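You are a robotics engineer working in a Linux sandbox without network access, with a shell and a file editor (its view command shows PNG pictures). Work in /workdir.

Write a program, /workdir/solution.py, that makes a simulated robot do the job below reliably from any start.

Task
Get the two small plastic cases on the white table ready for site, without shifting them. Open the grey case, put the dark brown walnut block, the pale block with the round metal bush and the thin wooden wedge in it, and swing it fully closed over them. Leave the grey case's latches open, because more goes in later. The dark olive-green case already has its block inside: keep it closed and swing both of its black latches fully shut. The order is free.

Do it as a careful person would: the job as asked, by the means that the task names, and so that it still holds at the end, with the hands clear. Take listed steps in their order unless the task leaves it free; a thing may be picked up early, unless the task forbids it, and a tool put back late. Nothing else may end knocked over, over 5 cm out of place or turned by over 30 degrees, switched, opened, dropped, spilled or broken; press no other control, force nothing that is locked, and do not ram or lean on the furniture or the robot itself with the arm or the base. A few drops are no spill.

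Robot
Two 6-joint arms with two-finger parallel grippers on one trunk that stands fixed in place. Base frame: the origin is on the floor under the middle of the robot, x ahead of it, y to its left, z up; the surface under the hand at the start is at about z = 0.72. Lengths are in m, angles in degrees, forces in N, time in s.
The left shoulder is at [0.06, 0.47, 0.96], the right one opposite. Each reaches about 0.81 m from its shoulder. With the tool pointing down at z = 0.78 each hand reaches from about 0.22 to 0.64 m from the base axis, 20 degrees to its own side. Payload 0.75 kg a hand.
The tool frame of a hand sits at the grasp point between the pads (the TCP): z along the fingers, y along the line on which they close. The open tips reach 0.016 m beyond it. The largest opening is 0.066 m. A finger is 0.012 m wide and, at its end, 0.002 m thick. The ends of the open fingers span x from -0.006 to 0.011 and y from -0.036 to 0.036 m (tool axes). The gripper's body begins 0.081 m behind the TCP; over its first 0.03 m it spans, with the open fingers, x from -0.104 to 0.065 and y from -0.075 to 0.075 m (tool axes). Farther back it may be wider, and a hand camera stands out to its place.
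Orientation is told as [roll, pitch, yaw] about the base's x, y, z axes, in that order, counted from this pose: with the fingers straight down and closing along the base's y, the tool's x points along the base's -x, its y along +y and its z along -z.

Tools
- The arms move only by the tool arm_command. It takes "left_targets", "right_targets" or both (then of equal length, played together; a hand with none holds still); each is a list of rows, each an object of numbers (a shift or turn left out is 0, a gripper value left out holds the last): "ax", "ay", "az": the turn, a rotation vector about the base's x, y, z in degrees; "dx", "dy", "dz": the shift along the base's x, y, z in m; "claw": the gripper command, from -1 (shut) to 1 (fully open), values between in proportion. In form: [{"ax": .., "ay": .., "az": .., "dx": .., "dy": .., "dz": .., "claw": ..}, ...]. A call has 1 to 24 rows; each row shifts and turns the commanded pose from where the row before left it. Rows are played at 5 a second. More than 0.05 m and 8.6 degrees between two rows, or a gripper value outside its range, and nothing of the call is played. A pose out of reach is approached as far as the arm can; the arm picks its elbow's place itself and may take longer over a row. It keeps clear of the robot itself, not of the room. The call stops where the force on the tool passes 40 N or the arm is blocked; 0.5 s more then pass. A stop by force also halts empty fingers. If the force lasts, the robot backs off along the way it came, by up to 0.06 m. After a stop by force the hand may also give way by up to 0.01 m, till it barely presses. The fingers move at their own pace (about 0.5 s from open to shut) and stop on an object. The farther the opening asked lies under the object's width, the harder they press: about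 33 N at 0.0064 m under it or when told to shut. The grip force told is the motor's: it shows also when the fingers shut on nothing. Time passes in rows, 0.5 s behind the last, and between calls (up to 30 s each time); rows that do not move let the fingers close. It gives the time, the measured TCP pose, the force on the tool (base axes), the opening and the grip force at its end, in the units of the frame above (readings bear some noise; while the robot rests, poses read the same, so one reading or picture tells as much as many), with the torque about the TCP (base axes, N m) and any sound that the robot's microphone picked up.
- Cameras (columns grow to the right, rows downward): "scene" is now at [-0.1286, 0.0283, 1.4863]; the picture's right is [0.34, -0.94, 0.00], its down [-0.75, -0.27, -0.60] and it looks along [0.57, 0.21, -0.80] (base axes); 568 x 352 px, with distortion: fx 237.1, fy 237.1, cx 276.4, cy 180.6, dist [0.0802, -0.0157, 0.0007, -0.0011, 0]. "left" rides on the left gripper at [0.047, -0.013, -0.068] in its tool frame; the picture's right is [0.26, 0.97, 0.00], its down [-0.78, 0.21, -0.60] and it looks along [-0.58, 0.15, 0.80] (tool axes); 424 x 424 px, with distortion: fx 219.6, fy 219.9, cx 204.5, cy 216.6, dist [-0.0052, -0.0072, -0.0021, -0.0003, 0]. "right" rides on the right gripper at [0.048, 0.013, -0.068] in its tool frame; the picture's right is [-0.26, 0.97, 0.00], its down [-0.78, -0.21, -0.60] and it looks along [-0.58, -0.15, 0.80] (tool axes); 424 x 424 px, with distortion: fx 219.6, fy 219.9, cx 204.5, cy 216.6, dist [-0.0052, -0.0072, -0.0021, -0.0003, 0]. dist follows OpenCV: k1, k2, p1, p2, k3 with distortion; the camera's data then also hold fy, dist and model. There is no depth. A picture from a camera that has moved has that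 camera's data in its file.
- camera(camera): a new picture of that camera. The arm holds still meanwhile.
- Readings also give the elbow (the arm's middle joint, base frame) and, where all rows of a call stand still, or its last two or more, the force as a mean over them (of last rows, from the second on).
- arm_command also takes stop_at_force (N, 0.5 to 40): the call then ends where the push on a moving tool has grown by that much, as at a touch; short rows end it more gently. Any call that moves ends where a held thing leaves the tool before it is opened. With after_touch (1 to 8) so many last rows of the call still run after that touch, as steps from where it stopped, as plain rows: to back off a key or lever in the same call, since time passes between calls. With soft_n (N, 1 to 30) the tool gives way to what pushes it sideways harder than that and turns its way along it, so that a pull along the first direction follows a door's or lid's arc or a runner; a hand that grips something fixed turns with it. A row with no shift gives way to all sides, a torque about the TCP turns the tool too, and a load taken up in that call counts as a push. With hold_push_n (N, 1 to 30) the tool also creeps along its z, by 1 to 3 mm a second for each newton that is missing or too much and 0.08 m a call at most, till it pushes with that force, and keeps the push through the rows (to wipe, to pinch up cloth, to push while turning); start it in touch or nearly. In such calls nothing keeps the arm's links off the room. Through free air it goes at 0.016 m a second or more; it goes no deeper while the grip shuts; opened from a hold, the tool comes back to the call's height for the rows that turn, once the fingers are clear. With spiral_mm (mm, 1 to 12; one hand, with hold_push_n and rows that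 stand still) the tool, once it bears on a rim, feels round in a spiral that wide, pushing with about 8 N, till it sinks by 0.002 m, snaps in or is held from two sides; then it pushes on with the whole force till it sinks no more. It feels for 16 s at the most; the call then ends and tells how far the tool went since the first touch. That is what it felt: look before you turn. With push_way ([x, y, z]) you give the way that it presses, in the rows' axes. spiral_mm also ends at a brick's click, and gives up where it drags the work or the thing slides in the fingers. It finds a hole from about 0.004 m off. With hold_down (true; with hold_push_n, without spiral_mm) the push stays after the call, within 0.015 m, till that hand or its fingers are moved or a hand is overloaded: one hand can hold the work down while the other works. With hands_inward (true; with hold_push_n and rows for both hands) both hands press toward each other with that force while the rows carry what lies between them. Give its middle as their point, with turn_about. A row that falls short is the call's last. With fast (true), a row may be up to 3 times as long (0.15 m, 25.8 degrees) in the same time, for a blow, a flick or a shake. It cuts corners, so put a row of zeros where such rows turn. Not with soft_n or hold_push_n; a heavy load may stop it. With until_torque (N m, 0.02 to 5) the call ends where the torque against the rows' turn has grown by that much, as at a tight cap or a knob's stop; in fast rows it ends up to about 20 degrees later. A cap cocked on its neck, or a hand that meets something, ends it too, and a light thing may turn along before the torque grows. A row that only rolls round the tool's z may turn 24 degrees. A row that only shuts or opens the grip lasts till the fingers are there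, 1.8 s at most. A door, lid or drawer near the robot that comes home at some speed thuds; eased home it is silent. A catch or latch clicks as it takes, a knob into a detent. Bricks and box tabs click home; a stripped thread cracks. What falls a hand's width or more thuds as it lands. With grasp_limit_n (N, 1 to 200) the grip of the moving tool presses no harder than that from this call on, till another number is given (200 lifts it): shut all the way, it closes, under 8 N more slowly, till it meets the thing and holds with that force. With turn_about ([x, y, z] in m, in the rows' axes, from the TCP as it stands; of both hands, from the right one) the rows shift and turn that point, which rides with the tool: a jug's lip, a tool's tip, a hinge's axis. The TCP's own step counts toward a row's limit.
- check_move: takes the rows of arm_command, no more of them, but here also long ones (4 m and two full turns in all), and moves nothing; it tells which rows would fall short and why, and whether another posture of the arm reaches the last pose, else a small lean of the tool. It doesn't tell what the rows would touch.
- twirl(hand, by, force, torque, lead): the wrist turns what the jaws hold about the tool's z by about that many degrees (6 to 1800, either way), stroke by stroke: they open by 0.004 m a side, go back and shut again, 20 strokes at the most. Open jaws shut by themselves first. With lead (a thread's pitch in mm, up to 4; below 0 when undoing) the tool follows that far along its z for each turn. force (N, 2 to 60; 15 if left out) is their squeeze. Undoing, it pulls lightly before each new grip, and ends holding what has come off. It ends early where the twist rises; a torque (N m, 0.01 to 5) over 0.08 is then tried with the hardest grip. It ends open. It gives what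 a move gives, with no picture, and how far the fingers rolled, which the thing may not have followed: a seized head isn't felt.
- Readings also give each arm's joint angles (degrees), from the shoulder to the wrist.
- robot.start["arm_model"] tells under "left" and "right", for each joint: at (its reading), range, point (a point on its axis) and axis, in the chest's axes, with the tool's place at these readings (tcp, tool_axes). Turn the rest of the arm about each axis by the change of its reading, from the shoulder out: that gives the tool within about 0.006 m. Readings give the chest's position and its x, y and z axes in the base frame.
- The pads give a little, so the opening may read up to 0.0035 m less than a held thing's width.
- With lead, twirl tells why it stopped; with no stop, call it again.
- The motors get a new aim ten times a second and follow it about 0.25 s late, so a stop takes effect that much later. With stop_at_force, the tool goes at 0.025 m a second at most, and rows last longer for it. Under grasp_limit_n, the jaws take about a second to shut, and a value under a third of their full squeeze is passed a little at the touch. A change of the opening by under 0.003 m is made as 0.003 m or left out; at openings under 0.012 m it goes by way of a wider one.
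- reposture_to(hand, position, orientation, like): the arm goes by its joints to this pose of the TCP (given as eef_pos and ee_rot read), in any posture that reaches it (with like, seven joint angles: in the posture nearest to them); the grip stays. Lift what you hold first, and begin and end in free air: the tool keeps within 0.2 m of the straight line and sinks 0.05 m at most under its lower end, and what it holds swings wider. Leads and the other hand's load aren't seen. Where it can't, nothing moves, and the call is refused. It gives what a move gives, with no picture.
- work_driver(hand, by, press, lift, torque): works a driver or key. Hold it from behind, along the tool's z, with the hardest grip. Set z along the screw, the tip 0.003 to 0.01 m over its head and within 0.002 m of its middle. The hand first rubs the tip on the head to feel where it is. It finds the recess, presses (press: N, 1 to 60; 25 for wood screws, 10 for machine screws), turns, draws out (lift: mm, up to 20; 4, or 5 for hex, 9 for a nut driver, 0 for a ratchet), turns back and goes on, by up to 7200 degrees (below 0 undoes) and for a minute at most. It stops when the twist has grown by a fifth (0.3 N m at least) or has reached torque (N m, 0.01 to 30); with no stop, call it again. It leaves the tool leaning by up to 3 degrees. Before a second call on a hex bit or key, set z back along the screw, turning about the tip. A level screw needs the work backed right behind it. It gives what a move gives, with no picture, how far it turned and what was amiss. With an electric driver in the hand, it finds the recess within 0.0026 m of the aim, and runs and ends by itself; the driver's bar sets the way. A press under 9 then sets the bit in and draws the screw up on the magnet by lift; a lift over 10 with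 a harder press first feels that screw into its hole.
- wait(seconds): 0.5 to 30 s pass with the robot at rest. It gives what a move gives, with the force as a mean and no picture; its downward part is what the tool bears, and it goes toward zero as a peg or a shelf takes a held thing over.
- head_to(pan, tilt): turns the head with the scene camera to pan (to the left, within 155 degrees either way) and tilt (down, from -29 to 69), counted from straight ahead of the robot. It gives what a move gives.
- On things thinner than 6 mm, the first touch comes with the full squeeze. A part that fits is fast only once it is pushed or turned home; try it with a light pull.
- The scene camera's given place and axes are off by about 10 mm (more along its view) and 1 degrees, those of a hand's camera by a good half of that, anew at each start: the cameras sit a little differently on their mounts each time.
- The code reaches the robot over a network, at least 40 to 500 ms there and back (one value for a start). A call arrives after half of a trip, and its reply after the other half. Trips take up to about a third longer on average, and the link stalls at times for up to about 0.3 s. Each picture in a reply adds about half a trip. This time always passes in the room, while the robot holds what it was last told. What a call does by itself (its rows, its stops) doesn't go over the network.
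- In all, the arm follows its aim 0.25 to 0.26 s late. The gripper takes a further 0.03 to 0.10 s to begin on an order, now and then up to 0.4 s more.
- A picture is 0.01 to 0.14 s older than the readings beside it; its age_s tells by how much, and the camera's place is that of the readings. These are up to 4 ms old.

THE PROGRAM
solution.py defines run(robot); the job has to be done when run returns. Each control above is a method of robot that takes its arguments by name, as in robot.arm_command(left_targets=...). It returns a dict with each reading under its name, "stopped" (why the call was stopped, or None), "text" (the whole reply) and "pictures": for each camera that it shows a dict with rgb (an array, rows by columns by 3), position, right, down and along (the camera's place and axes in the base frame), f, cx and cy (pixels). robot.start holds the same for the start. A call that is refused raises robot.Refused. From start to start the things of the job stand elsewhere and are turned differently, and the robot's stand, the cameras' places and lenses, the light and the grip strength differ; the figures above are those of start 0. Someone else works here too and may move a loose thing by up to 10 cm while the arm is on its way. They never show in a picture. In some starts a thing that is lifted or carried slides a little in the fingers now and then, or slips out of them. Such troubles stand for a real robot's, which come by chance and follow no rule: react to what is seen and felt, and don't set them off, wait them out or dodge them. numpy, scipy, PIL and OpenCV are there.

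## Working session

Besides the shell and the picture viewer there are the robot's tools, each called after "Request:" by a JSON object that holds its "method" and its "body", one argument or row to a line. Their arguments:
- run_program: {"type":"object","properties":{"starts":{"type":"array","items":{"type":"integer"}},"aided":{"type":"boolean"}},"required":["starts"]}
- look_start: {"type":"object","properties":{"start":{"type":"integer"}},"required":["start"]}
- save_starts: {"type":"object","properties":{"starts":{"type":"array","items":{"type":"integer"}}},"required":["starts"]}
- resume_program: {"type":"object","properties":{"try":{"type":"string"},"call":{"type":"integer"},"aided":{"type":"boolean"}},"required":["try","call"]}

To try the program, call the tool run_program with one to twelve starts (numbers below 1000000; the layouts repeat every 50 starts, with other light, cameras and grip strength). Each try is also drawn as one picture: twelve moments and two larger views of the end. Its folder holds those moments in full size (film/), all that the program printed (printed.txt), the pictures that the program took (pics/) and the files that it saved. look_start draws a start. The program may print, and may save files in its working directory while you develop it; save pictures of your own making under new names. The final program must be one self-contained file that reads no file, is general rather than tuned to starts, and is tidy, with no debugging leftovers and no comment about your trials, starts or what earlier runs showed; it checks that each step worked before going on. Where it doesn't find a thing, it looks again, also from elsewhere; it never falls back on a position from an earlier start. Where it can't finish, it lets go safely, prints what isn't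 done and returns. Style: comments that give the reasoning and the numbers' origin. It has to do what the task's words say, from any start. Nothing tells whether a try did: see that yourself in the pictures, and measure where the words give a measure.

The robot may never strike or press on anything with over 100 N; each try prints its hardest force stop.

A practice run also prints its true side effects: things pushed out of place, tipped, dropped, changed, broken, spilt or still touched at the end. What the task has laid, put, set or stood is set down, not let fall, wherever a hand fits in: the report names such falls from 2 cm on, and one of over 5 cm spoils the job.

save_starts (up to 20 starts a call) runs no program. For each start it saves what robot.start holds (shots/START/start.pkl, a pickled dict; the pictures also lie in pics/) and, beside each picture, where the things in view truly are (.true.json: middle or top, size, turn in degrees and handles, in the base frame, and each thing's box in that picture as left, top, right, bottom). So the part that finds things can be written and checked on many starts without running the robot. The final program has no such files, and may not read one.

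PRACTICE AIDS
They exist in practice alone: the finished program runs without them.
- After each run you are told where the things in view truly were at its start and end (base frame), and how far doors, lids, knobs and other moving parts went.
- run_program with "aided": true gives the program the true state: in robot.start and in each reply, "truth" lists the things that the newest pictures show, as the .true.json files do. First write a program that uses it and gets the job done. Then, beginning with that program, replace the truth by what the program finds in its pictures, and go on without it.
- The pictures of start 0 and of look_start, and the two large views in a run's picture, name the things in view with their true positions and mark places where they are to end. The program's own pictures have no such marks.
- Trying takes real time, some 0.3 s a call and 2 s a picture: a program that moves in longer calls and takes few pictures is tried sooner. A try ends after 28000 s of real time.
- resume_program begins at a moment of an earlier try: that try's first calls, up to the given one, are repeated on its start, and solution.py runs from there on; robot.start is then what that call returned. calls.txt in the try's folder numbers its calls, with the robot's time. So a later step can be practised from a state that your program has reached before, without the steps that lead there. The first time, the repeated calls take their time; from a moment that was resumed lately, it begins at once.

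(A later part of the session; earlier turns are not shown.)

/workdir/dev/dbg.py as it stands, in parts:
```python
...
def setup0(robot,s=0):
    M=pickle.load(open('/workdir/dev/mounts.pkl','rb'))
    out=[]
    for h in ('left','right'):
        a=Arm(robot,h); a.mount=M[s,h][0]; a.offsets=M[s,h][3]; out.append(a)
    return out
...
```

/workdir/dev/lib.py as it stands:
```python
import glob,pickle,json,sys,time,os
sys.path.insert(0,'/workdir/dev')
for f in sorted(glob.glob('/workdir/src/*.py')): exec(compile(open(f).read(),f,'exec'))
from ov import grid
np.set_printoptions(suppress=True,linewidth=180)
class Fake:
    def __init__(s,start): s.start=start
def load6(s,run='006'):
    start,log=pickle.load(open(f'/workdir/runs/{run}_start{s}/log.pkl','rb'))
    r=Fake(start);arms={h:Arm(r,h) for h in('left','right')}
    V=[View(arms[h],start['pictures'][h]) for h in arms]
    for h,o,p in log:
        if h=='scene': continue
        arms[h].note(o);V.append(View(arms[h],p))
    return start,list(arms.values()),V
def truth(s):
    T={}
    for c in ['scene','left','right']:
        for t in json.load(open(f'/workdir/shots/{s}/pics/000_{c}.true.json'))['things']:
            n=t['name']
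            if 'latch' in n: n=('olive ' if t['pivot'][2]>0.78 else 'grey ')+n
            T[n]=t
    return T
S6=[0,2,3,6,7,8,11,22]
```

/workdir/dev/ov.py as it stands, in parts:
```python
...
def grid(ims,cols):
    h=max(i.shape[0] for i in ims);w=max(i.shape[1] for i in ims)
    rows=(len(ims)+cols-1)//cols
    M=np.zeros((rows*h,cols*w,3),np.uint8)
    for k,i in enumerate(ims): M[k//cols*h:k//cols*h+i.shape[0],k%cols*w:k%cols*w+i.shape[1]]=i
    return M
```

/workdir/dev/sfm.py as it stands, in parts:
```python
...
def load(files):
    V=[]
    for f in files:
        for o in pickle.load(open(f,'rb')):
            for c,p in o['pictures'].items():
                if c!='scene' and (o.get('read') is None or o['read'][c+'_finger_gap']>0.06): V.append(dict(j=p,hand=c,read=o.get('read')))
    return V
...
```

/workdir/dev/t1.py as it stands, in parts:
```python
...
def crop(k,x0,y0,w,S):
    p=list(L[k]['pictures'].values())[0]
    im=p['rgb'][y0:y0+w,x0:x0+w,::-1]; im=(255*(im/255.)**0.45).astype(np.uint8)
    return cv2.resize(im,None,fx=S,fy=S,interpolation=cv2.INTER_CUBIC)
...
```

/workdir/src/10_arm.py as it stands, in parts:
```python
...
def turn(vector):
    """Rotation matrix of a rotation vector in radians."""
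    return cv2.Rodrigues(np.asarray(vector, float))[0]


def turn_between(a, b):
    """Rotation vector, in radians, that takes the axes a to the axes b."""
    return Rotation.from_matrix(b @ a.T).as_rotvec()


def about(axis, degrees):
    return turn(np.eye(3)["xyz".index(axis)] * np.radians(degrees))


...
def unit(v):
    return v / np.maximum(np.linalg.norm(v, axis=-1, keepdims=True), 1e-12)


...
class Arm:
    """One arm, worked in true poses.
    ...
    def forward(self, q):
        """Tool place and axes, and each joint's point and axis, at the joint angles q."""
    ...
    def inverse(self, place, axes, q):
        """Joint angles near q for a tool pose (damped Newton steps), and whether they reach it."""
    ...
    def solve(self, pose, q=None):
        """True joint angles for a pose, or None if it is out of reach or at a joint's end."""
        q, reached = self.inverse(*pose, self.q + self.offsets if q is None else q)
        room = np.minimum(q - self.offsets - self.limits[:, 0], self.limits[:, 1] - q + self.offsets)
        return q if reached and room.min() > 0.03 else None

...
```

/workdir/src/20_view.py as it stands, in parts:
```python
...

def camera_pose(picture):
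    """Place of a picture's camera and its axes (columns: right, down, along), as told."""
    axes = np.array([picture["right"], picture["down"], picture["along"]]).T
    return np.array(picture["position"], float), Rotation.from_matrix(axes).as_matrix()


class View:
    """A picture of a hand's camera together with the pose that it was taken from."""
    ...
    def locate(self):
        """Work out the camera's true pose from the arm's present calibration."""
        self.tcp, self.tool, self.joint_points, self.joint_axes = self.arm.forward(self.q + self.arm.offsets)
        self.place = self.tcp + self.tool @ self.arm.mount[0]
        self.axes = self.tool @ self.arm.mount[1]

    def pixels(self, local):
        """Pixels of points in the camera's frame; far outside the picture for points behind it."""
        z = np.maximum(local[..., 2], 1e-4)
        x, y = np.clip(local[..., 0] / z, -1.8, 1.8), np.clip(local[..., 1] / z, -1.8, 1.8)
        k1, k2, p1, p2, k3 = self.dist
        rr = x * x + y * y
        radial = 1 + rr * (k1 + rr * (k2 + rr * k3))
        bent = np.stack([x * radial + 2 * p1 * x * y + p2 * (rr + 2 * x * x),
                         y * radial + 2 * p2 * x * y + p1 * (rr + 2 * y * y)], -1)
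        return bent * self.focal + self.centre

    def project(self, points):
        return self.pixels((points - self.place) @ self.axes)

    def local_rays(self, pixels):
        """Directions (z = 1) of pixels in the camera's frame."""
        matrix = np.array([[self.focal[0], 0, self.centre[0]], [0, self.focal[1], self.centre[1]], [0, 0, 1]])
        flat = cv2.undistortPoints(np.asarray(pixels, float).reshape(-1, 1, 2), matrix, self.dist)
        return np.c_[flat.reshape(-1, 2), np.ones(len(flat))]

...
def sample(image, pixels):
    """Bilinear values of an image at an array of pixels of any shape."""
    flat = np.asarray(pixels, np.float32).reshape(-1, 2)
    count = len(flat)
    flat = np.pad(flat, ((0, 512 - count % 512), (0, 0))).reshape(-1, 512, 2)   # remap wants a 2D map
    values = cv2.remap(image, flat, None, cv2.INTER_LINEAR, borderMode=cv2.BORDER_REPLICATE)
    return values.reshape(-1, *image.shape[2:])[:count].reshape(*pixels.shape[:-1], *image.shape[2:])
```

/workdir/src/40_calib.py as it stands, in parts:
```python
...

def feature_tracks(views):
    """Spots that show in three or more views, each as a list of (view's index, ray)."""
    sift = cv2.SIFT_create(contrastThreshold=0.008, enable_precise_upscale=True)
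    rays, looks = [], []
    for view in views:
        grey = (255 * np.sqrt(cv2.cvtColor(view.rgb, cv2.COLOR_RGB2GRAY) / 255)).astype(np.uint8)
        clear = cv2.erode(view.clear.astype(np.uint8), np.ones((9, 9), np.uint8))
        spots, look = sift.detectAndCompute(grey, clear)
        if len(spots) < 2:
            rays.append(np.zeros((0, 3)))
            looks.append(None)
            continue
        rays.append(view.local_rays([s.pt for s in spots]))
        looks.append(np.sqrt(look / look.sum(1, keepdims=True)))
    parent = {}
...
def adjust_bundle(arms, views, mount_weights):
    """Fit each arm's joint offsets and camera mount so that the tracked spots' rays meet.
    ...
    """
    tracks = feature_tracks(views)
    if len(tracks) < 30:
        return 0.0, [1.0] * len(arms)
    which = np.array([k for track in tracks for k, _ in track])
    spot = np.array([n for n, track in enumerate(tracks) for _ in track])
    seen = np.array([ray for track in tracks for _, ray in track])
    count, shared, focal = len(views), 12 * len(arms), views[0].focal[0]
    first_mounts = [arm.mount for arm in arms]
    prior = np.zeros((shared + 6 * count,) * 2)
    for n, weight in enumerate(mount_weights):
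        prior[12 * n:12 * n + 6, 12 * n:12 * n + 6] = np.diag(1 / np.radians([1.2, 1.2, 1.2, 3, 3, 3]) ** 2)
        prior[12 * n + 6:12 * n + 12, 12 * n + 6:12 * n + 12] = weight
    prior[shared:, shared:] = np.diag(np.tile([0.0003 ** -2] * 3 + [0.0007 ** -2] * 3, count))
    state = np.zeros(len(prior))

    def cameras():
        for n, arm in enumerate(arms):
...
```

```bash
cd /workdir; grep -v '^    left' runs/007_start0/printed.txt | sed -n '20,50p' | cut -c1-400; ls runs/007_start0/pics | grep png; cat runs/007_start0/calls.txt | cut -c1-150
```

```text
chest axes: [[1.0, 0.0, 0.0], [0.0, 1.0, 0.0], [0.0, 0.0, 1.0]]
head pan, tilt: [19.9, 52.9]
['stopped', 'text', 'clock', 'left_eef_pos', 'left_ee_rot', 'left_wrist_force', 'left_wrist_torque', 'left_finger_gap', 'left_grasp_force', 'left_joint angles', 'left_elbow', 'right_eef_pos', 'right_ee_rot', 'right_wrist_force', 'right_wrist_torque', 'right_finger_gap', 'right_grasp_force', 'right_joint angles', 'right_elbow', "right joints allow a turn about the tool's z of", 'chest position', 'c
hover t 4.0 [0.3612 0.2547 0.9014] err [0.4 0.7 7.5] [-0.7 -0.4  0.2] F [ 1.6 -0.5  5.9] gap 0.066 
near t 6.1 [0.3779 0.2547 0.8418] err [-2.3  0.7  5.3] [-0.1 -0.6 -0. ] F [-3.6  1.2  4.5] gap 0.066 
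  settle t 7.3 [0.3783 0.2556 0.8346] err [-1.9  1.6 -1.9] [ 0.2  0.4 -0. ] F [-8.1  6.   3.9] gap 0.066 
  settle t 8.5 [0.3799 0.2542 0.8356] err [-0.4  0.2 -0.9] [-0.   0.3 -0.2] F [-6.   5.7  2. ] gap 0.066 
at t 10.9 [0.3917 0.2486 0.8208] err [ 0.9 -5.4  6.9] [-0.8 -0.8 -0.4] F [-16.2   6.2  18.7] gap 0.066 
  settle t 12.2 [0.3935 0.2479 0.8205] err [ 2.7 -6.1  6.7] [-1.2 -1.  -0.8] F [-15.9   4.7  21.2] gap 0.066 
  settle t 13.2 [0.3938 0.2475 0.8208] err [ 3.  -6.5  7. ] [-1.3 -1.1 -0.6] F [ 0.8 -1.6  2.3] gap 0.066 stopped in row 2 (left hand): the force on the tool passed its limit at 40 N (the readings are from after the stop); the commanded pose is now the measured one
  settle t 14.4 [0.3934 0.2483 0.8208] err [ 2.6 -5.7  7. ] [-1.2 -1.  -0.4] F [ 0.2 -3.6  7.4] gap 0.066 
  settle t 15.6 [0.3927 0.2492 0.8207] err [ 1.9 -4.8  6.9] [-1.1 -0.8 -0.1] F [-3.8  0.  10.4] gap 0.066 
  settle t 16.9 [0.3933 0.2499 0.8207] err [ 2.5 -4.1  6.8] [-0.9 -0.9 -0.2] F [-5.3 -4.6 20.1] gap 0.066 
grip t 24.5 [0.393  0.2501 0.8202] err [ 2.2 -3.9  6.3] [-0.8 -0.6 -0.2] F [-6.1 -2.7 19.3] gap 0.0658 
9.0
arc5 t 28.1 [0.391  0.2553 0.8321] err [-1.3  1.3 -7.1] [ 0.6  0.8 -0.3] F [ 6.7 -6.4 -7.4] gap 0.0268 
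arc15 t 31.1 [0.3997 0.2572 0.8782] err [ -2.1   3.2 -10.8] [ 1.   1.2 -0.1] F [ 2.1  0.3 -8.1] gap 0.0 
arc30 t 35.0 [0.4309 0.2543 0.9457] err [ -1.    0.3 -12.5] [ 1.   1.4 -0.2] F [ 0.  -1.4 -7.9] gap 0.0 
open t 39.2 [0.4322 0.2547 0.948 ] err [  0.3   0.7 -10.3] [ 1.1  1.  -0.2] F [ 2.5  0.  -6.6] gap 0.066 
clock: 39.2
left_eef_pos: [0.4318, 0.253, 0.9504]
left_ee_rot: [4.1, -40.6, -4.2]
left_wrist_force: [2.5, 0.0, -6.6]
left_mean force: [2.31, -0.99, -7.45]
left_wrist_torque: [-0.27, -0.02, -0.15]
left_finger_gap: 0.066
left_grasp_force: 0.1
left_joint angles: [42.6, 2.3, 0.0, 119.0, -48.4, 37.8, 73.7]
left_elbow: [0.1131, 0.4219, 1.257]
right_eef_pos: [0.2998, -0.3208, 1.0543]
right_ee_rot: [-1.2, 10.7, 19.6]
000_left.png
000_right.png
000_scene.png
007_left.png
015_left.png
019_left.png
022_scene.png
024_scene.png
026_scene.png
027_left.png
030_scene.png
032_scene.png
1 2.4 s arm_command
2 4.0 s arm_command
3 6.1 s arm_command
4 7.3 s arm_command
5 8.5 s arm_command
6 8.6 s camera
7 10.9 s arm_command
8 12.2 s arm_command
9 13.2 s arm_command
10 14.4 s arm_command
11 15.6 s arm_command
12 16.9 s arm_command
13 17.0 s camera
14 23.1 s arm_command
15 24.5 s arm_command
16 24.6 s camera
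17 28.1 s arm_command
18 28.3 s camera
19 31.1 s arm_command
20 31.2 s camera
21 35.0 s arm_command
22 35.1 s camera
23 35.3 s camera
24 37.0 s arm_command
25 39.2 s arm_command
26 39.3 s camera
27 40.4 s arm_command
28 40.5 s camera
```

```bash
cd /workdir; cat > dev/pm.py <<'E'
import cv2,sys,numpy as np,glob
sys.path.insert(0,'/workdir/dev')
from ov import grid
# pm.py cols scale gamma files
cols,sc,g=int(sys.argv[1]),float(sys.argv[2]),float(sys.argv[3]);ims=[]
for f in sys.argv[4:]:
    i=cv2.resize(cv2.imread(f),None,fx=sc,fy=sc,interpolation=cv2.INTER_CUBIC if sc>1 else cv2.INTER_AREA); i=(255*(i/255.)**g).astype(np.uint8)
    cv2.putText(i,f[-22:-4],(3,12),0,0.4,(0,0,255),1); ims.append(i)
cv2.imwrite('/workdir/dev/m1.png',grid(ims,cols))
E
python3 dev/pm.py 2 1.6 0.55 runs/007_start0/pics/0{07,15,19,27}_left.png
```

```text
(no output)
```

View /workdir/dev/m1.png

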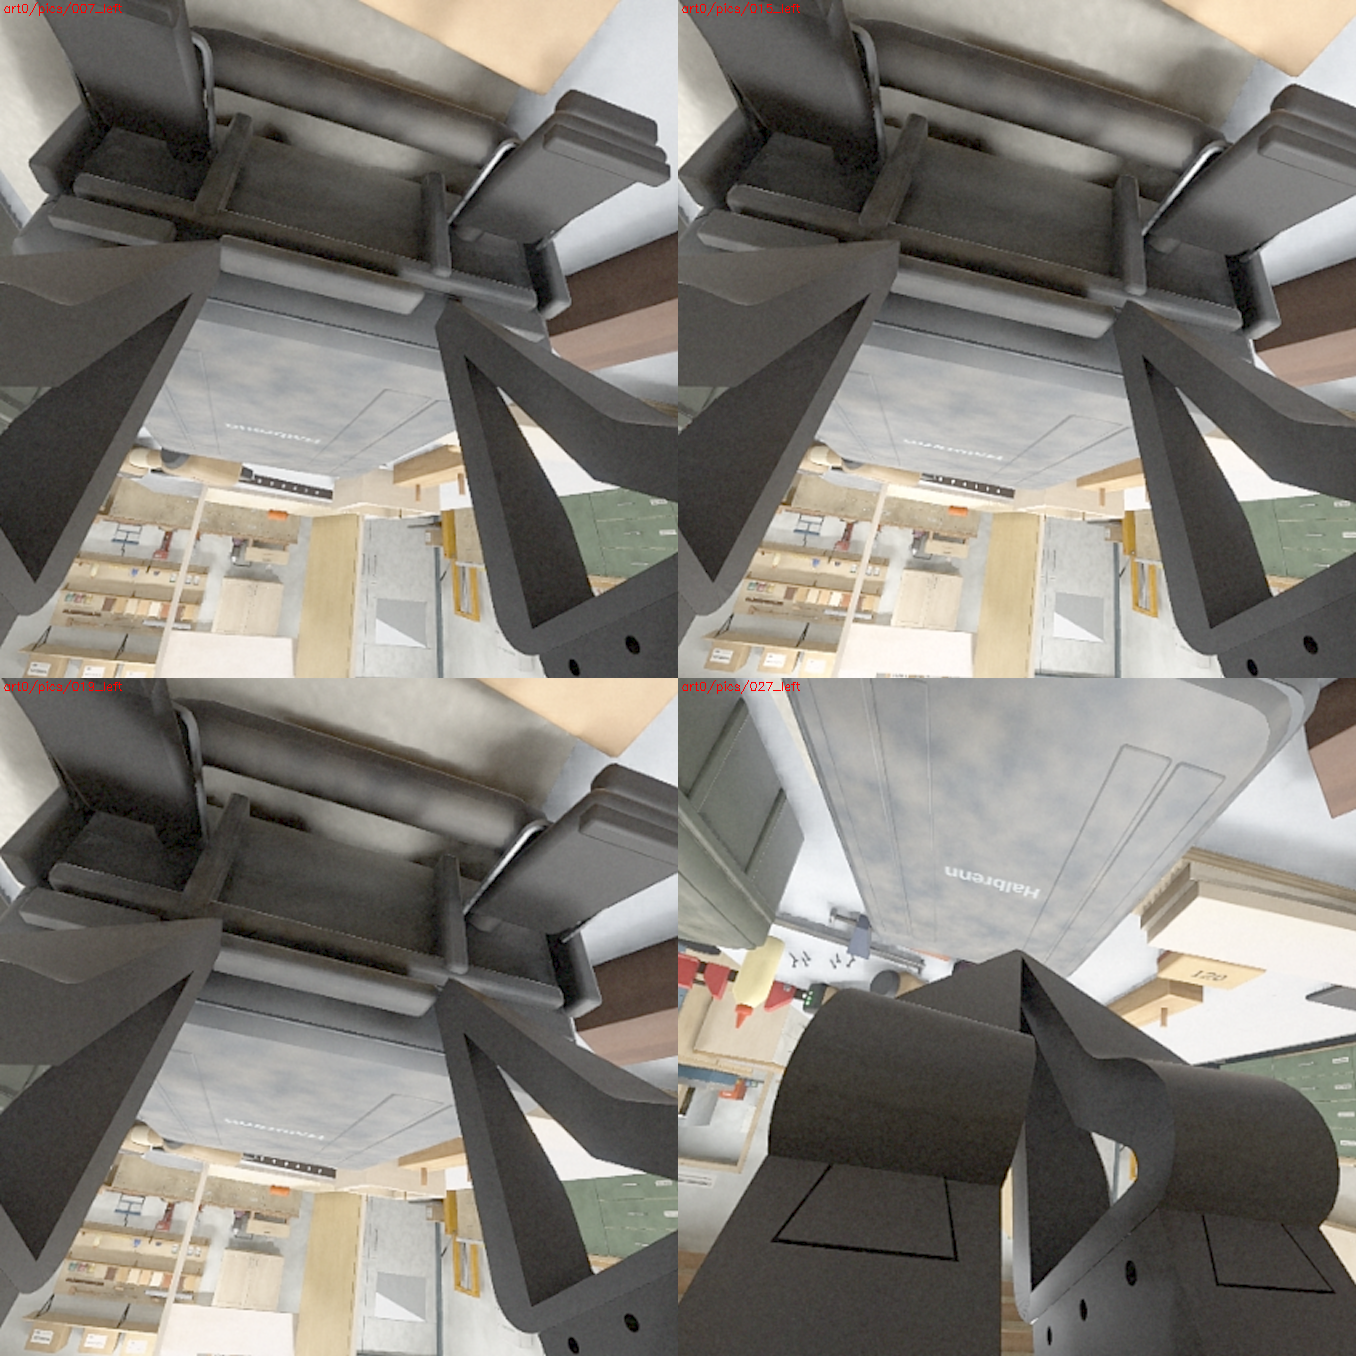

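```bash
cd /workdir; cat > dev/t9.py <<'E'
from lib import *
M=pickle.load(open('dev/mounts.pkl','rb'))
start,arms,V=load6(0)
L=arms[0]; L.mount=M[0,'left'][0]; v=V[0]
def ov(img,gap,S=2):
    im=cv2.resize(img,None,fx=S,fy=S); im=(255*(im/255.)**0.5).astype(np.uint8)
    for pts,sg in [(HULL,1),(HULL,-1)]:
        P=(pts+[0,gap/2,0])*[1,sg,1]
        px=v.pixels((P-L.mount[0])@L.mount[1])*S
        for k,p in enumerate(px): cv2.circle(im,tuple(p.round().astype(int).tolist()),3,(0,0,255),-1); cv2.putText(im,str(k),tuple(p.round().astype(int).tolist()),0,0.5,(0,255,255),1)
        cv2.polylines(im,[cv2.convexHull(px.round().astype(np.int32))],True,(0,255,0),1)
    return im
HULL=np.array([[0.0095,0.002,0.017],[-0.003,-0.001,0.016],[0.022,0.026,-0.04],[0.030,0.04,-0.045],[0.030,0.0,-0.042],[-0.022,-0.001,-0.06],[-0.025,0.04,-0.065],[-0.01,-0.001,-0.08]])
ims=[ov(cv2.imread(f'runs/004_start0/pics/{k}_left.png'),g) for k,g in (('004',.066),('008',.0495),('011',.033),('018',0.0))]
cv2.imwrite('dev/m1.png',grid(ims,2))
E
python3 dev/t9.py
```

```text
(no output)
```

View /workdir/dev/m1.png

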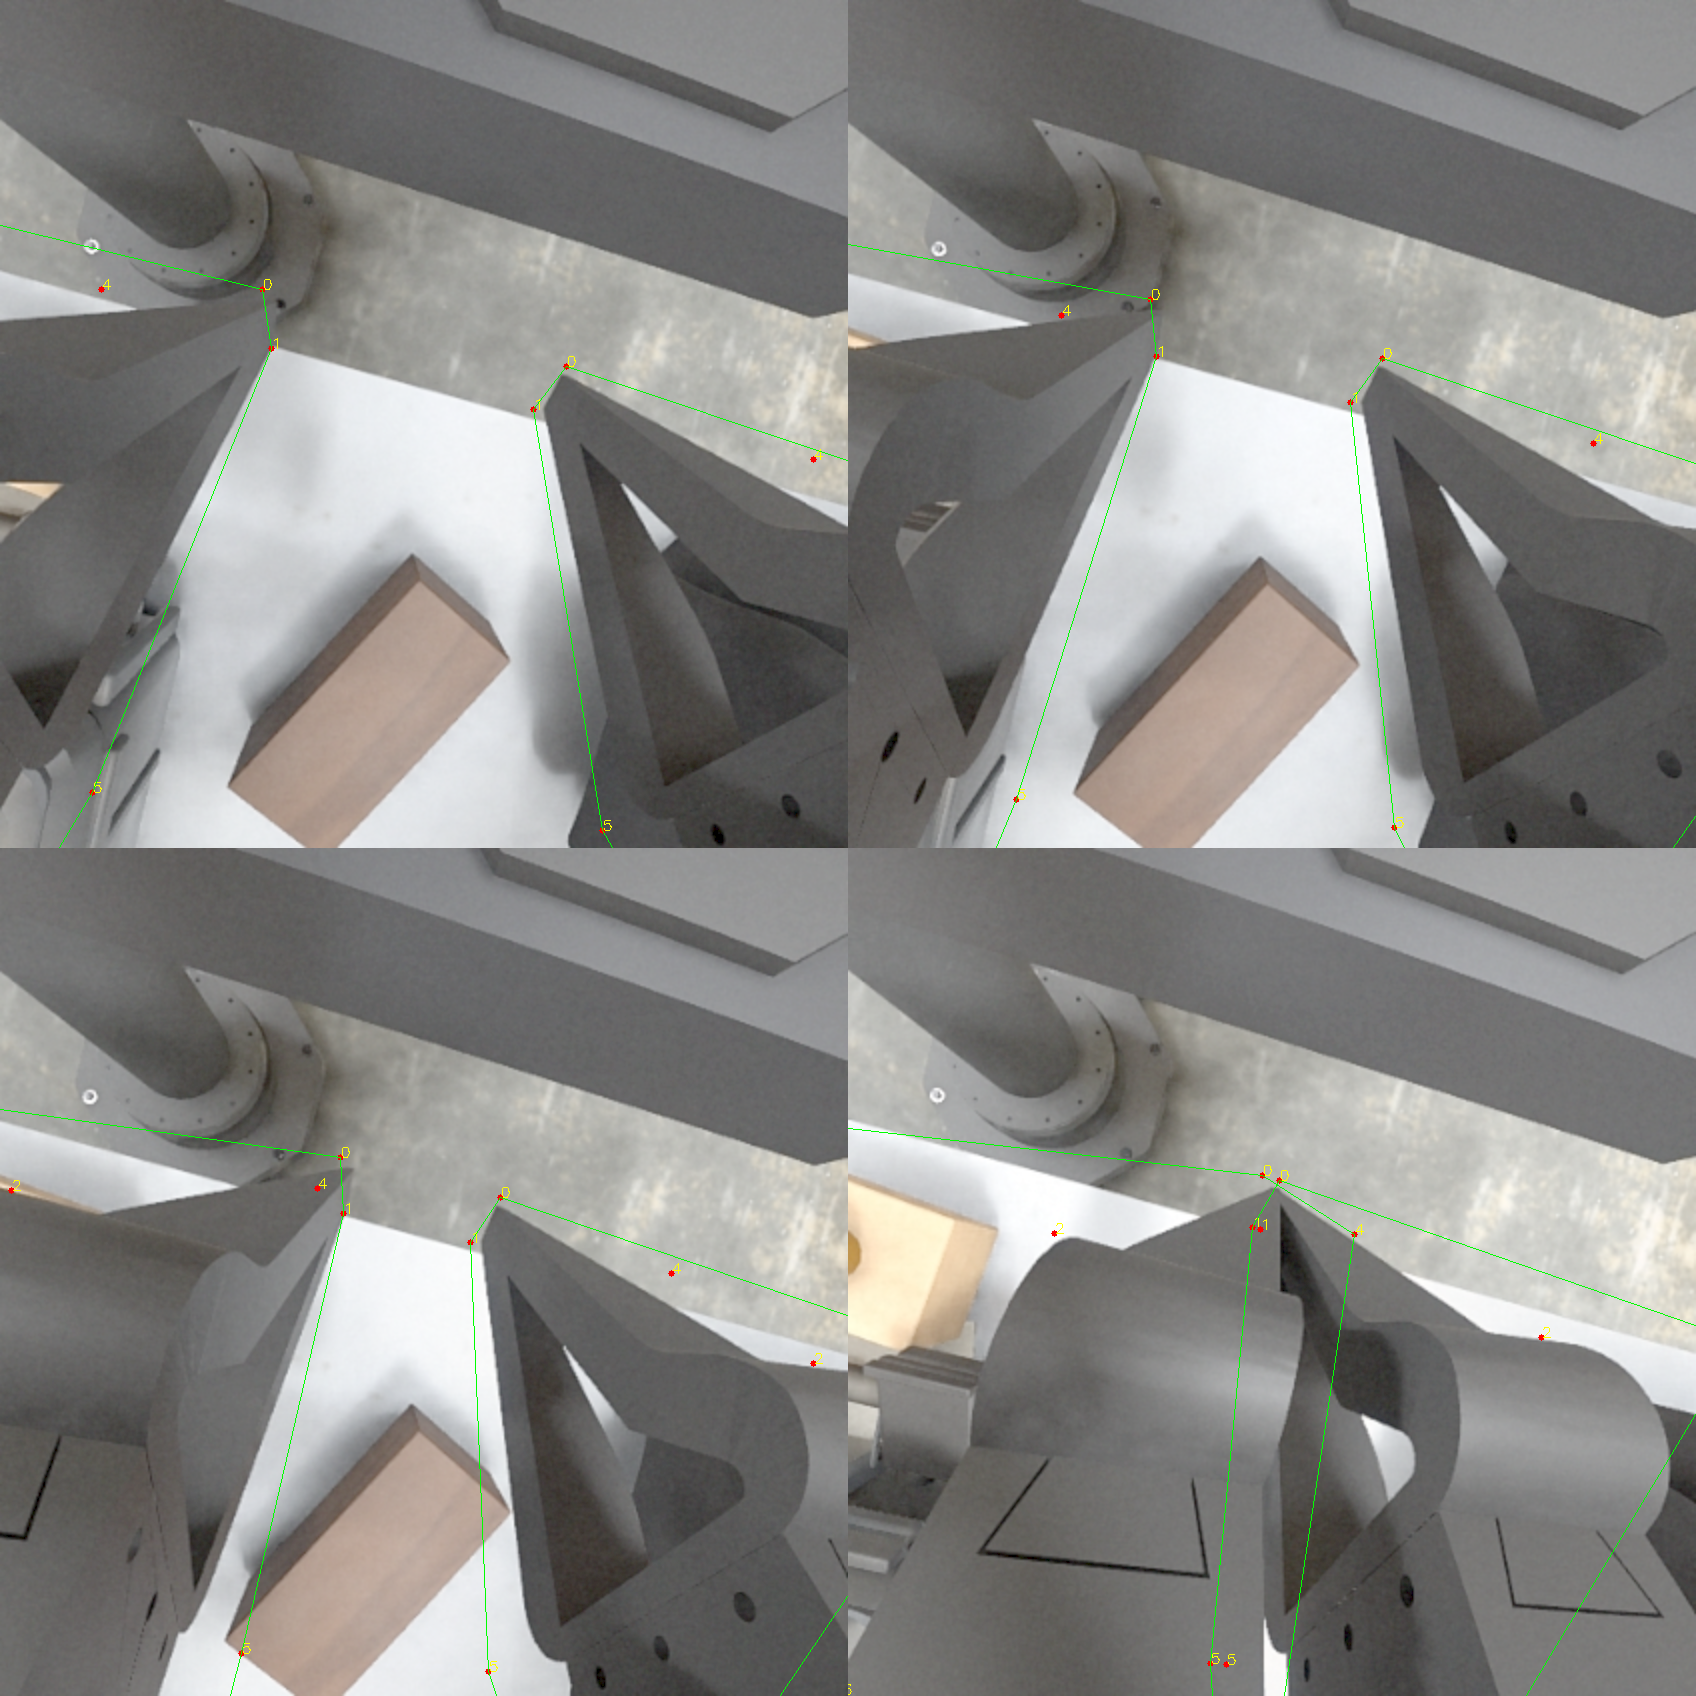

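```bash
cd /workdir; python3 - <<'E'
s=open('src/20_view.py').read()
s=s.replace('''        self.axes = self.tool @ self.arm.mount[1]

''','''        self.axes = self.tool @ self.arm.mount[1]
        self._clear = None

    @property
    def clear(self):
        """Mask of the pixels that the hand's own fingers leave free."""
        if self._clear is None:
            mask = np.ones((self.height, self.width), np.uint8)
            for side in (1, -1):
                finger = (FINGER_HULL + [0, self.gap / 2, 0]) * [1, side, 1]
                outline = self.project(self.tcp + finger @ self.tool.T).round().astype(np.int32)
                cv2.fillConvexPoly(mask, cv2.convexHull(outline), 0)
            self._clear = mask
        return self._clear

''')
s=s.replace('''def camera_pose(picture):''','''# Corners of a hull round one shut finger (tool frame), as measured in the hand's own pictures.
FINGER_HULL = np.array([[0.010, 0, 0.017], [-0.003, -0.001, 0.016], [0.023, 0.025, -0.045], [0.023, 0.045, -0.045],
                        [0.028, -0.001, -0.052], [-0.020, -0.001, -0.06], [-0.025, 0.04, -0.065], [-0.01, -0.001, -0.08]])


def camera_pose(picture):''')
open('src/20_view.py','w').write(s)
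s=open('src/40_calib.py').read()
s=s.replace('''def feature_tracks(views):''','''# An open finger's outline as its camera sees it (tool frame): outer ridge, tip edge, inner edge.
FINGER_OUTLINE = np.array([[0.0142, 0.0447, -0.012], [0.0084, 0.0334, 0.0152],
                           [-0.0007, 0.0326, 0.0135], [-0.012, 0.0355, -0.02]])


def fit_mount(arm, views):
    """Find where the camera sits from the outline of the open fingers; returns the fit's weights.

    The fingers are the one thing that stays dark in the same pixels of all views.
    """
    light = np.percentile([view.rgb.mean(2) for view in views], 80, axis=0).astype(np.float32)
    light = cv2.resize(light, None, fx=3, fy=3, interpolation=cv2.INTER_CUBIC)
    dark = cv2.morphologyEx((light < 70).astype(np.uint8), cv2.MORPH_OPEN, np.ones((9, 9)))
    _, labels = cv2.connectedComponents(1 - dark)
    room = (labels == np.argmax(np.bincount(labels[labels > 0]))).astype(np.uint8)     # fills the fingers' windows
    distance = cv2.distanceTransform(room, cv2.DIST_L2, 5) - cv2.distanceTransform(1 - room, cv2.DIST_L2, 5)
    distance = cv2.GaussianBlur(distance, (0, 0), 1.5) / 3
    ridge, near, far, inner = FINGER_OUTLINE
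    points = np.r_[np.linspace(ridge, near, 12)[:-1], np.linspace(near, far, 6)[1:-1], np.linspace(far, inner, 12)[1:]]
    points = np.r_[points, points * [1, -1, 1]]

    def mount(change):
        return arm.nominal_mount[0] + change[:3], turn(change[3:]) @ arm.nominal_mount[1]

    def misses(change):
        place, axes = mount(change)
        return sample(distance, views[0].pixels((points - place) @ axes) * 3 + 1)

    # The task puts a hand camera's error at a good half of 10 mm and 1 degree.
    loose, change = np.diag([0.006 ** -2] * 3 + [0.01 ** -2] * 3), np.zeros(6)
    for tolerance in (20, 20, 10, 10, 5, 5, 2, 2, 1, 1, 1, 1):
        miss = misses(change)
        slopes = np.array([misses(change + step) - misses(change - step) for step in 3e-4 * np.eye(6)]).T / 6e-4
        weight = 1 / (1 + (miss / tolerance) ** 2) / 0.75 ** 2
        normal = slopes.T @ (weight[:, None] * slopes) + loose
        change -= np.linalg.solve(normal, slopes.T @ (weight * miss) + loose @ change)
    if np.median(np.abs(misses(change))) > 0.6:
        arm.mount = arm.nominal_mount
        return loose
    arm.mount = mount(change)
    return np.linalg.inv(np.linalg.inv(normal) + np.diag([0.0002 ** 2] * 3 + [0.003 ** 2] * 3))


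def feature_tracks(views):''')
s=s.replace("cv2.erode(view.clear.astype(np.uint8), np.ones((9, 9), np.uint8))","cv2.erode(view.clear, np.ones((5, 5), np.uint8))")
s=s.replace('''    first_mounts = [arm.mount for arm in arms]
''','''    first_mounts = [arm.mount for arm in arms]
''')
open('src/40_calib.py','w').write(s)
E
cat > dev/t6.py <<'E'
from lib import *
old=pickle.load(open('dev/mounts.pkl','rb'));out={}
for s in S6:
    start,arms,V=load6(s);t=time.time()
    W=[fit_mount(a,[v for v in V if v.arm is a]) for a in arms]; m0=[a.mount for a in arms]
    for v in V: v.locate()
    r=adjust_bundle(arms,V,W);print(s,np.round(r[0],2),np.round(r[1],4),round(time.time()-t,1))
    for a,m in zip(arms,m0):
        o=old[s,a.side]; v=next(v for v in V if v.arm is a)
        print('   ',np.degrees(a.offsets).round(2),'mount-sil',((a.mount[0]-m[0])*1000).round(1),'mount-old',((a.mount[0]-o[0][0])*1000).round(1),'tcp-old',((v.tcp-a.forward(v.q+o[3])[0])*1000).round(1))
        out[s,a.side]=(a.mount,a.nominal_mount,None,a.offsets)
pickle.dump(out,open('dev/mounts2.pkl','wb'))
E
python3 dev/t6.py
```

```text
0 0.94 [0.0008 0.0008] 7.7
    [-1.18  0.   -0.52  3.65 -0.46 -1.92] mount-sil [-0.7  0.6 -0.4] mount-old [ 0.6 -0.6 -1.4] tcp-old [0.2 0.4 1. ]
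    [-0.86 -0.16  0.55  1.77 -0.96 -0.94] mount-sil [-0.  -0.   0.3] mount-old [ 0.3  1.  -2.2] tcp-old [-0.1 -0.3  0.5]
2 0.95 [0.0007 0.0007] 8.5
    [ 0.96 -0.11  0.33 -1.39 -1.65  2.65] mount-sil [0.  0.3 0.5] mount-old [ 0.5 -0.7 -2. ] tcp-old [ 0.1  0.3 -0.9]
    [-1.34 -0.34  0.01  2.54  1.03 -0.45] mount-sil [-0.3 -0.3 -0.6] mount-old [-0.3  0.4  0.6] tcp-old [-0.3 -0.3  1.1]
3 0.93 [0.0008 0.0007] 10.9
    [ 0.49 -0.01 -0.01 -0.57 -0.61 -0.2 ] mount-sil [ 0.   0.2 -0.1] mount-old [-0.  -0.2  0.7] tcp-old [ 0.3  0.2 -0.3]
    [ 0.8   0.08  0.15 -2.99 -0.16 -3.18] mount-sil [0.5 0.2 0.2] mount-old [-1.1  0.3  0.5] tcp-old [-0.4  0.6 -0.3]
6 0.93 [0.0008 0.0007] 12.9
    [ 0.45  0.22  0.19 -1.79 -0.31 -1.73] mount-sil [-0.1 -0.1  0.3] mount-old [ 0.2 -0.7 -2.5] tcp-old [ 0.5 -0.5 -1.4]
    [ 0.66  0.09 -0.13 -0.94 -1.31 -0.37] mount-sil [-0.   1.4  0. ] mount-old [-0.9  0.3  0.4] tcp-old [-0.  -0.3  0.9]
7 0.92 [0.0008 0.0007] 11.8
    [ 0.12  0.23 -0.21 -1.69 -0.77 -5.01] mount-sil [ 0.5 -0.1  0.5] mount-old [-0.8  0.1 -1.5] tcp-old [-0.4 -0.8 -0.9]
    [ 0.7   0.11 -0.29 -0.97 -2.65 -0.29] mount-sil [-0.3  0.2 -0.3] mount-old [ 0.6 -0.6  1. ] tcp-old [ 0.1 -0.9  0.9]
8 0.92 [0.0009 0.0008] 14.6
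    [ 0.47  0.55 -0.58 -2.29  1.5  -2.33] mount-sil [-0.2 -0.6 -0. ] mount-old [0.1 0.4 1.4] tcp-old [-0.1 -0.3  0.7]
    [ 1.41  0.34  0.49 -3.15 -1.96 -4.38] mount-sil [0.2 0.5 0.3] mount-old [-0.3 -0.4  0.2] tcp-old [ 0.   0.  -0.4]
11 0.91 [0.0009 0.0008] 8.9
    [-0.94  0.21 -0.26  2.34  0.75  0.68] mount-sil [-0.1  1.  -0.5] mount-old [-0.1 -1.1  0.6] tcp-old [-0.1  0.4  0.8]
    [-0.18  0.37  0.37  0.58 -0.89 -0.7 ] mount-sil [ 0.1 -0.5  0.2] mount-old [ 0.1  1.3 -1.2] tcp-old [-0.  -0.  -0.6]
22 0.89 [0.0008 0.0007] 10.4
    [ 0.62 -0.21  0.02 -1.51  0.29  1.78] mount-sil [-0.1 -0.2 -0. ] mount-old [-0.5 -0.7  0.9] tcp-old [-0.  -0.3 -0.2]
    [ 0.35 -0.15 -0.01 -1.1   0.78 -1.6 ] mount-sil [-0.2 -0.6 -0.3] mount-old [0.1 0.1 1.2] tcp-old [-0.5 -0.2 -0. ]
```

```bash
cd /workdir; cat >> dev/lib.py <<'E'
def start_of(s): return pickle.load(open(f'/workdir/shots/{s}/start.pkl','rb'))
def arms_of(s,f='/workdir/dev/mounts2.pkl'):
    M=pickle.load(open(f,'rb'));r=Fake(start_of(s));A={}
    for h in('left','right'):
        a=Arm(r,h);a.mount=M[s,h][0];a.offsets=M[s,h][3];A[h]=a
    return A
def load_pic(A,f,gap=0.066):
    j=json.load(open(f+'.json')); j['rgb']=cv2.imread(f+'.png')[...,::-1]
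    a=A[f.split('_')[-1]]; place,axes=camera_pose(j); tool=axes@a.nominal_mount[1].T; p=place-tool@a.nominal_mount[0]
    q=np.radians(a.robot.start[a.side+'_joint angles'])[a.JOINTS]; p0,R0=a.forward(q)[:2]; sp=turn_between(R0,tool)
    for k in np.linspace(0,1,9)[1:]: q,ok=a.inverse(p0+(p-p0)*k,turn(sp*k)@R0,q)
    a.q=q;a.gap=gap; return View(a,j)
def wire(v,segs,S=3,crop=None,gamma=0.5,col=(0,0,255)):
    im=cv2.resize(v.rgb[...,::-1],None,fx=S,fy=S,interpolation=cv2.INTER_CUBIC); im=(255*(im/255.)**gamma).astype(np.uint8)
    for a,b in segs:
        px=(v.project(np.linspace(a,b,6))+.5)*S-.5
        cv2.polylines(im,[(px*16).round().astype(np.int32)],False,col,1,cv2.LINE_AA,4)
    if crop: im=im[crop[1]*S:crop[3]*S,crop[0]*S:crop[2]*S]
    return im
def box_segs(lo,hi,o=0):
    C=np.array([[(lo,hi)[i][0],(lo,hi)[j][1],(lo,hi)[k][2]] for i in(0,1) for j in(0,1) for k in(0,1)])+o
    return [(C[a],C[b]) for a in range(8) for b in range(a) if bin(a^b).count('1')==1]
def tri(obs):
    N=np.zeros((3,3));r=np.zeros(3)
    for v,px in obs:
        w=unit(v.local_rays([px])[0]@v.axes.T);P=np.eye(3)-np.outer(w,w);N+=P;r+=P@v.place
    X=np.linalg.solve(N,r);return X,[np.linalg.norm(v.project(X)-px).round(1) for v,px in obs]
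E
cat > dev/t10.py <<'E'
from lib import *
A=arms_of(0)
H=np.array([0.683,0.256,0.795]); Rz=about('z',0.35)
fs=['007_start0/pics/007_left','003_start0/pics/010_left','003_start0/pics/005_left','004_start0/pics/062_left','004_start0/pics/087_left','004_start0/pics/077_left']
segs=box_segs([-0.297,-0.031,0.006],[-0.285,0.031,0.012])
segs=[(H+Rz@a,H+Rz@b) for a,b in segs]
ims=[]
for f in fs:
    v=load_pic(A,'runs/'+f); c=v.project(H+Rz@[-0.29,0,0]).round().astype(int); x0=int(np.clip(c[0]-100,0,224)); y0=int(np.clip(c[1]-65,0,294))
    ims.append(wire(v,segs,4,(x0,y0,x0+200,y0+130)))
cv2.imwrite('dev/m1.png',grid(ims,2))
E
python3 dev/t10.py
```

```text
(no output)
```

View /workdir/dev/m1.png

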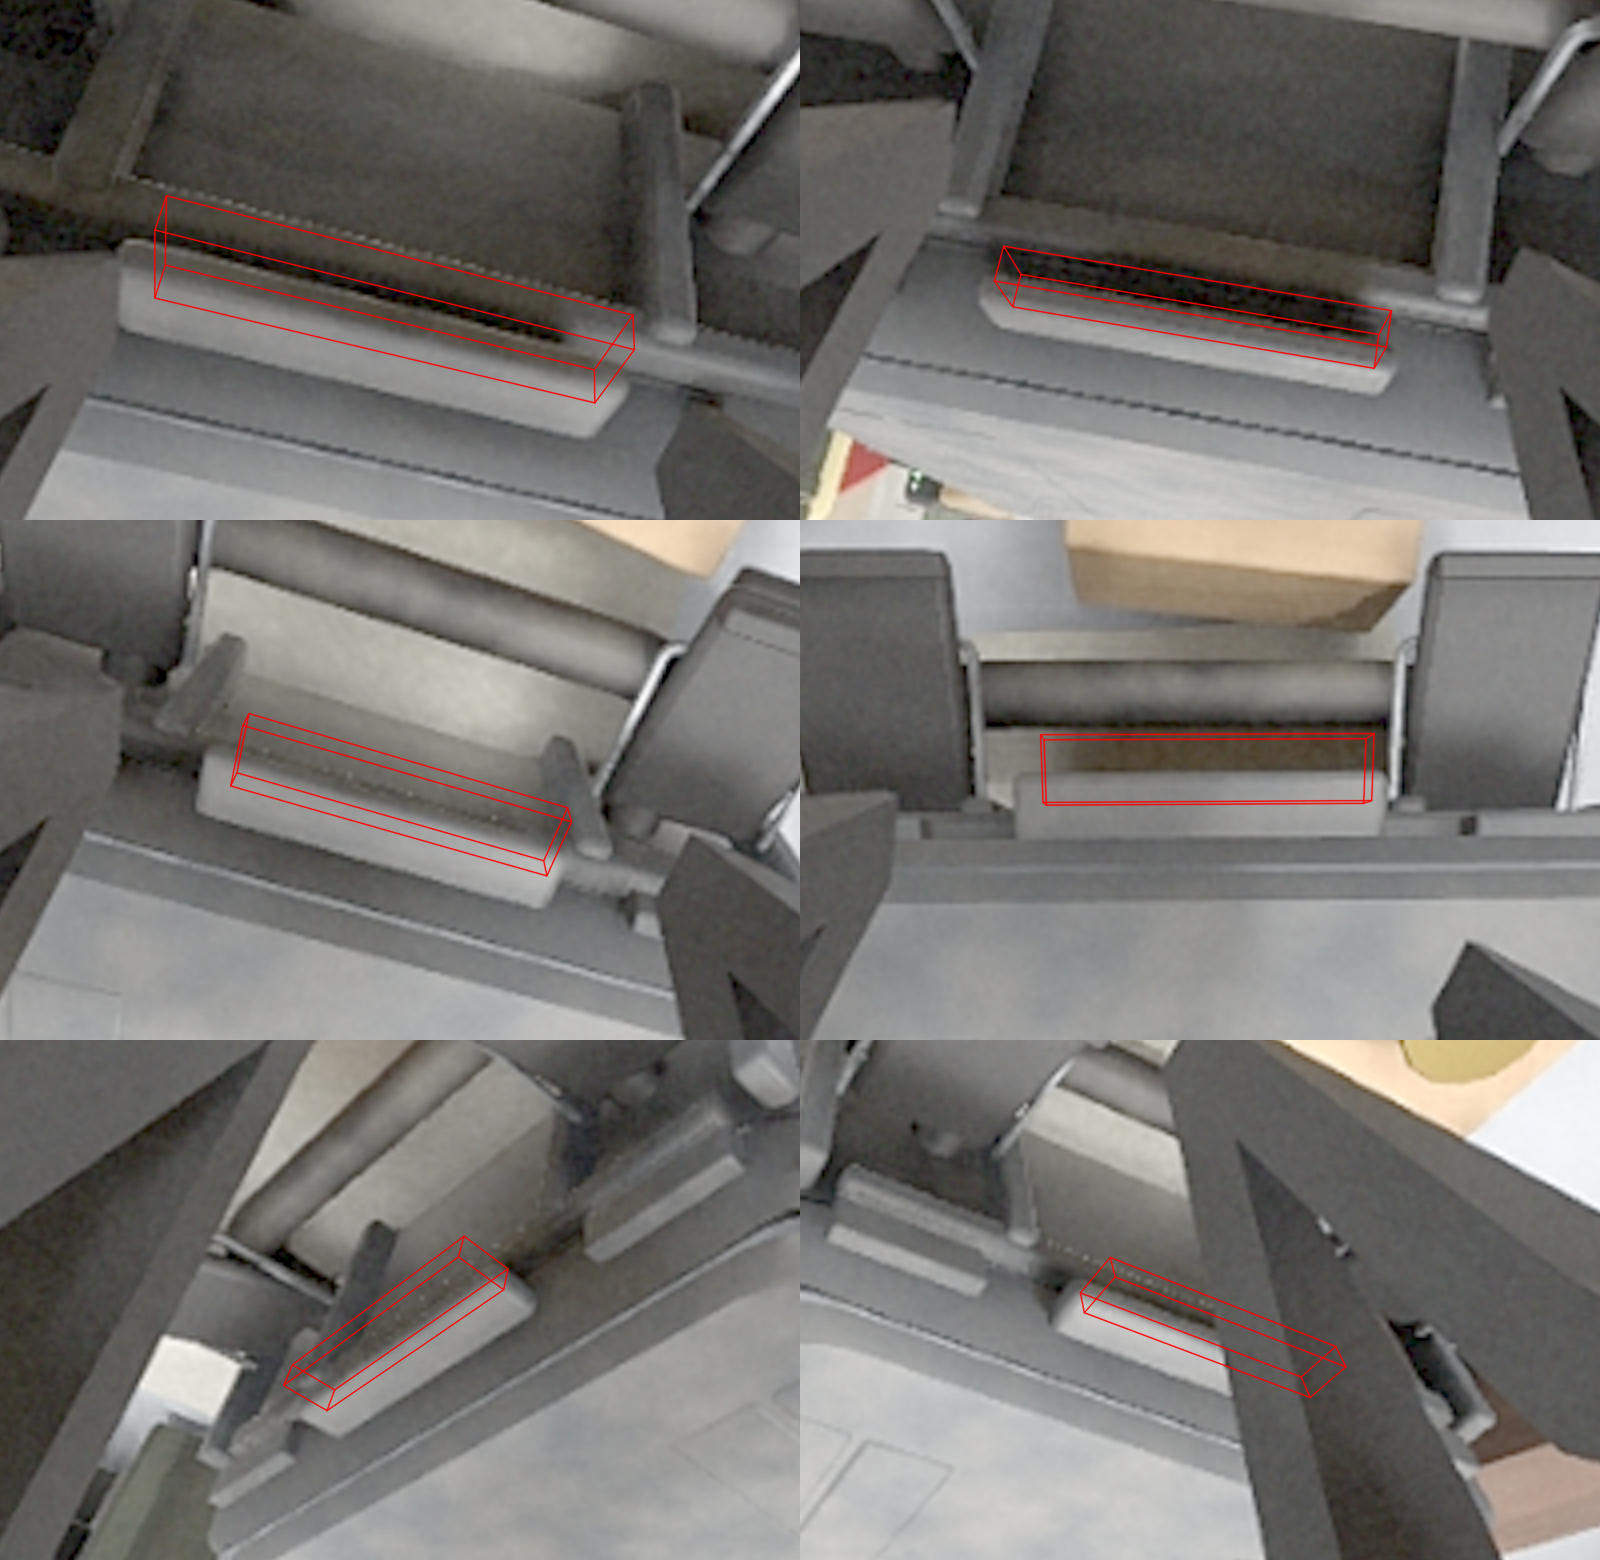

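```bash
cd /workdir; cat > dev/t10.py <<'E'
from lib import *
A=arms_of(0)
H=np.array([0.683,0.256,0.795]); Rz=about('z',0.35)
fs=['004_start0/pics/062_left','004_start0/pics/087_left','004_start0/pics/089_left','004_start0/pics/066_left']
segs=box_segs([-0.291,-0.035,0.006],[-0.279,0.035,0.012])+box_segs([-0.28,-0.1,0.0],[0,0.1,0.033])+box_segs([-0.28,-0.1,-0.074],[0,0.1,0])
segs=[(H+Rz@a,H+Rz@b) for a,b in segs]
Rl=about('y',-70)
for y in(-0.0705,0.0705):
    segs+=[(H+Rz@(np.array([-0.2915,y,-0.039])+Rl@a),H+Rz@(np.array([-0.2915,y,-0.039])+Rl@b)) for a,b in box_segs([-0.004,-0.02,-0.004],[0.003,0.02,0.052])]
ims=[]
for f in fs:
    v=load_pic(A,'runs/'+f); c=v.project(H+Rz@[-0.28,0.03,0]).round().astype(int); x0=int(np.clip(c[0]-140,0,144)); y0=int(np.clip(c[1]-130,0,164))
    ims.append(wire(v,segs,3,(x0,y0,x0+280,y0+260)))
cv2.imwrite('dev/m1.png',grid(ims,2))
E
python3 dev/t10.py
```

```text
(no output)
```

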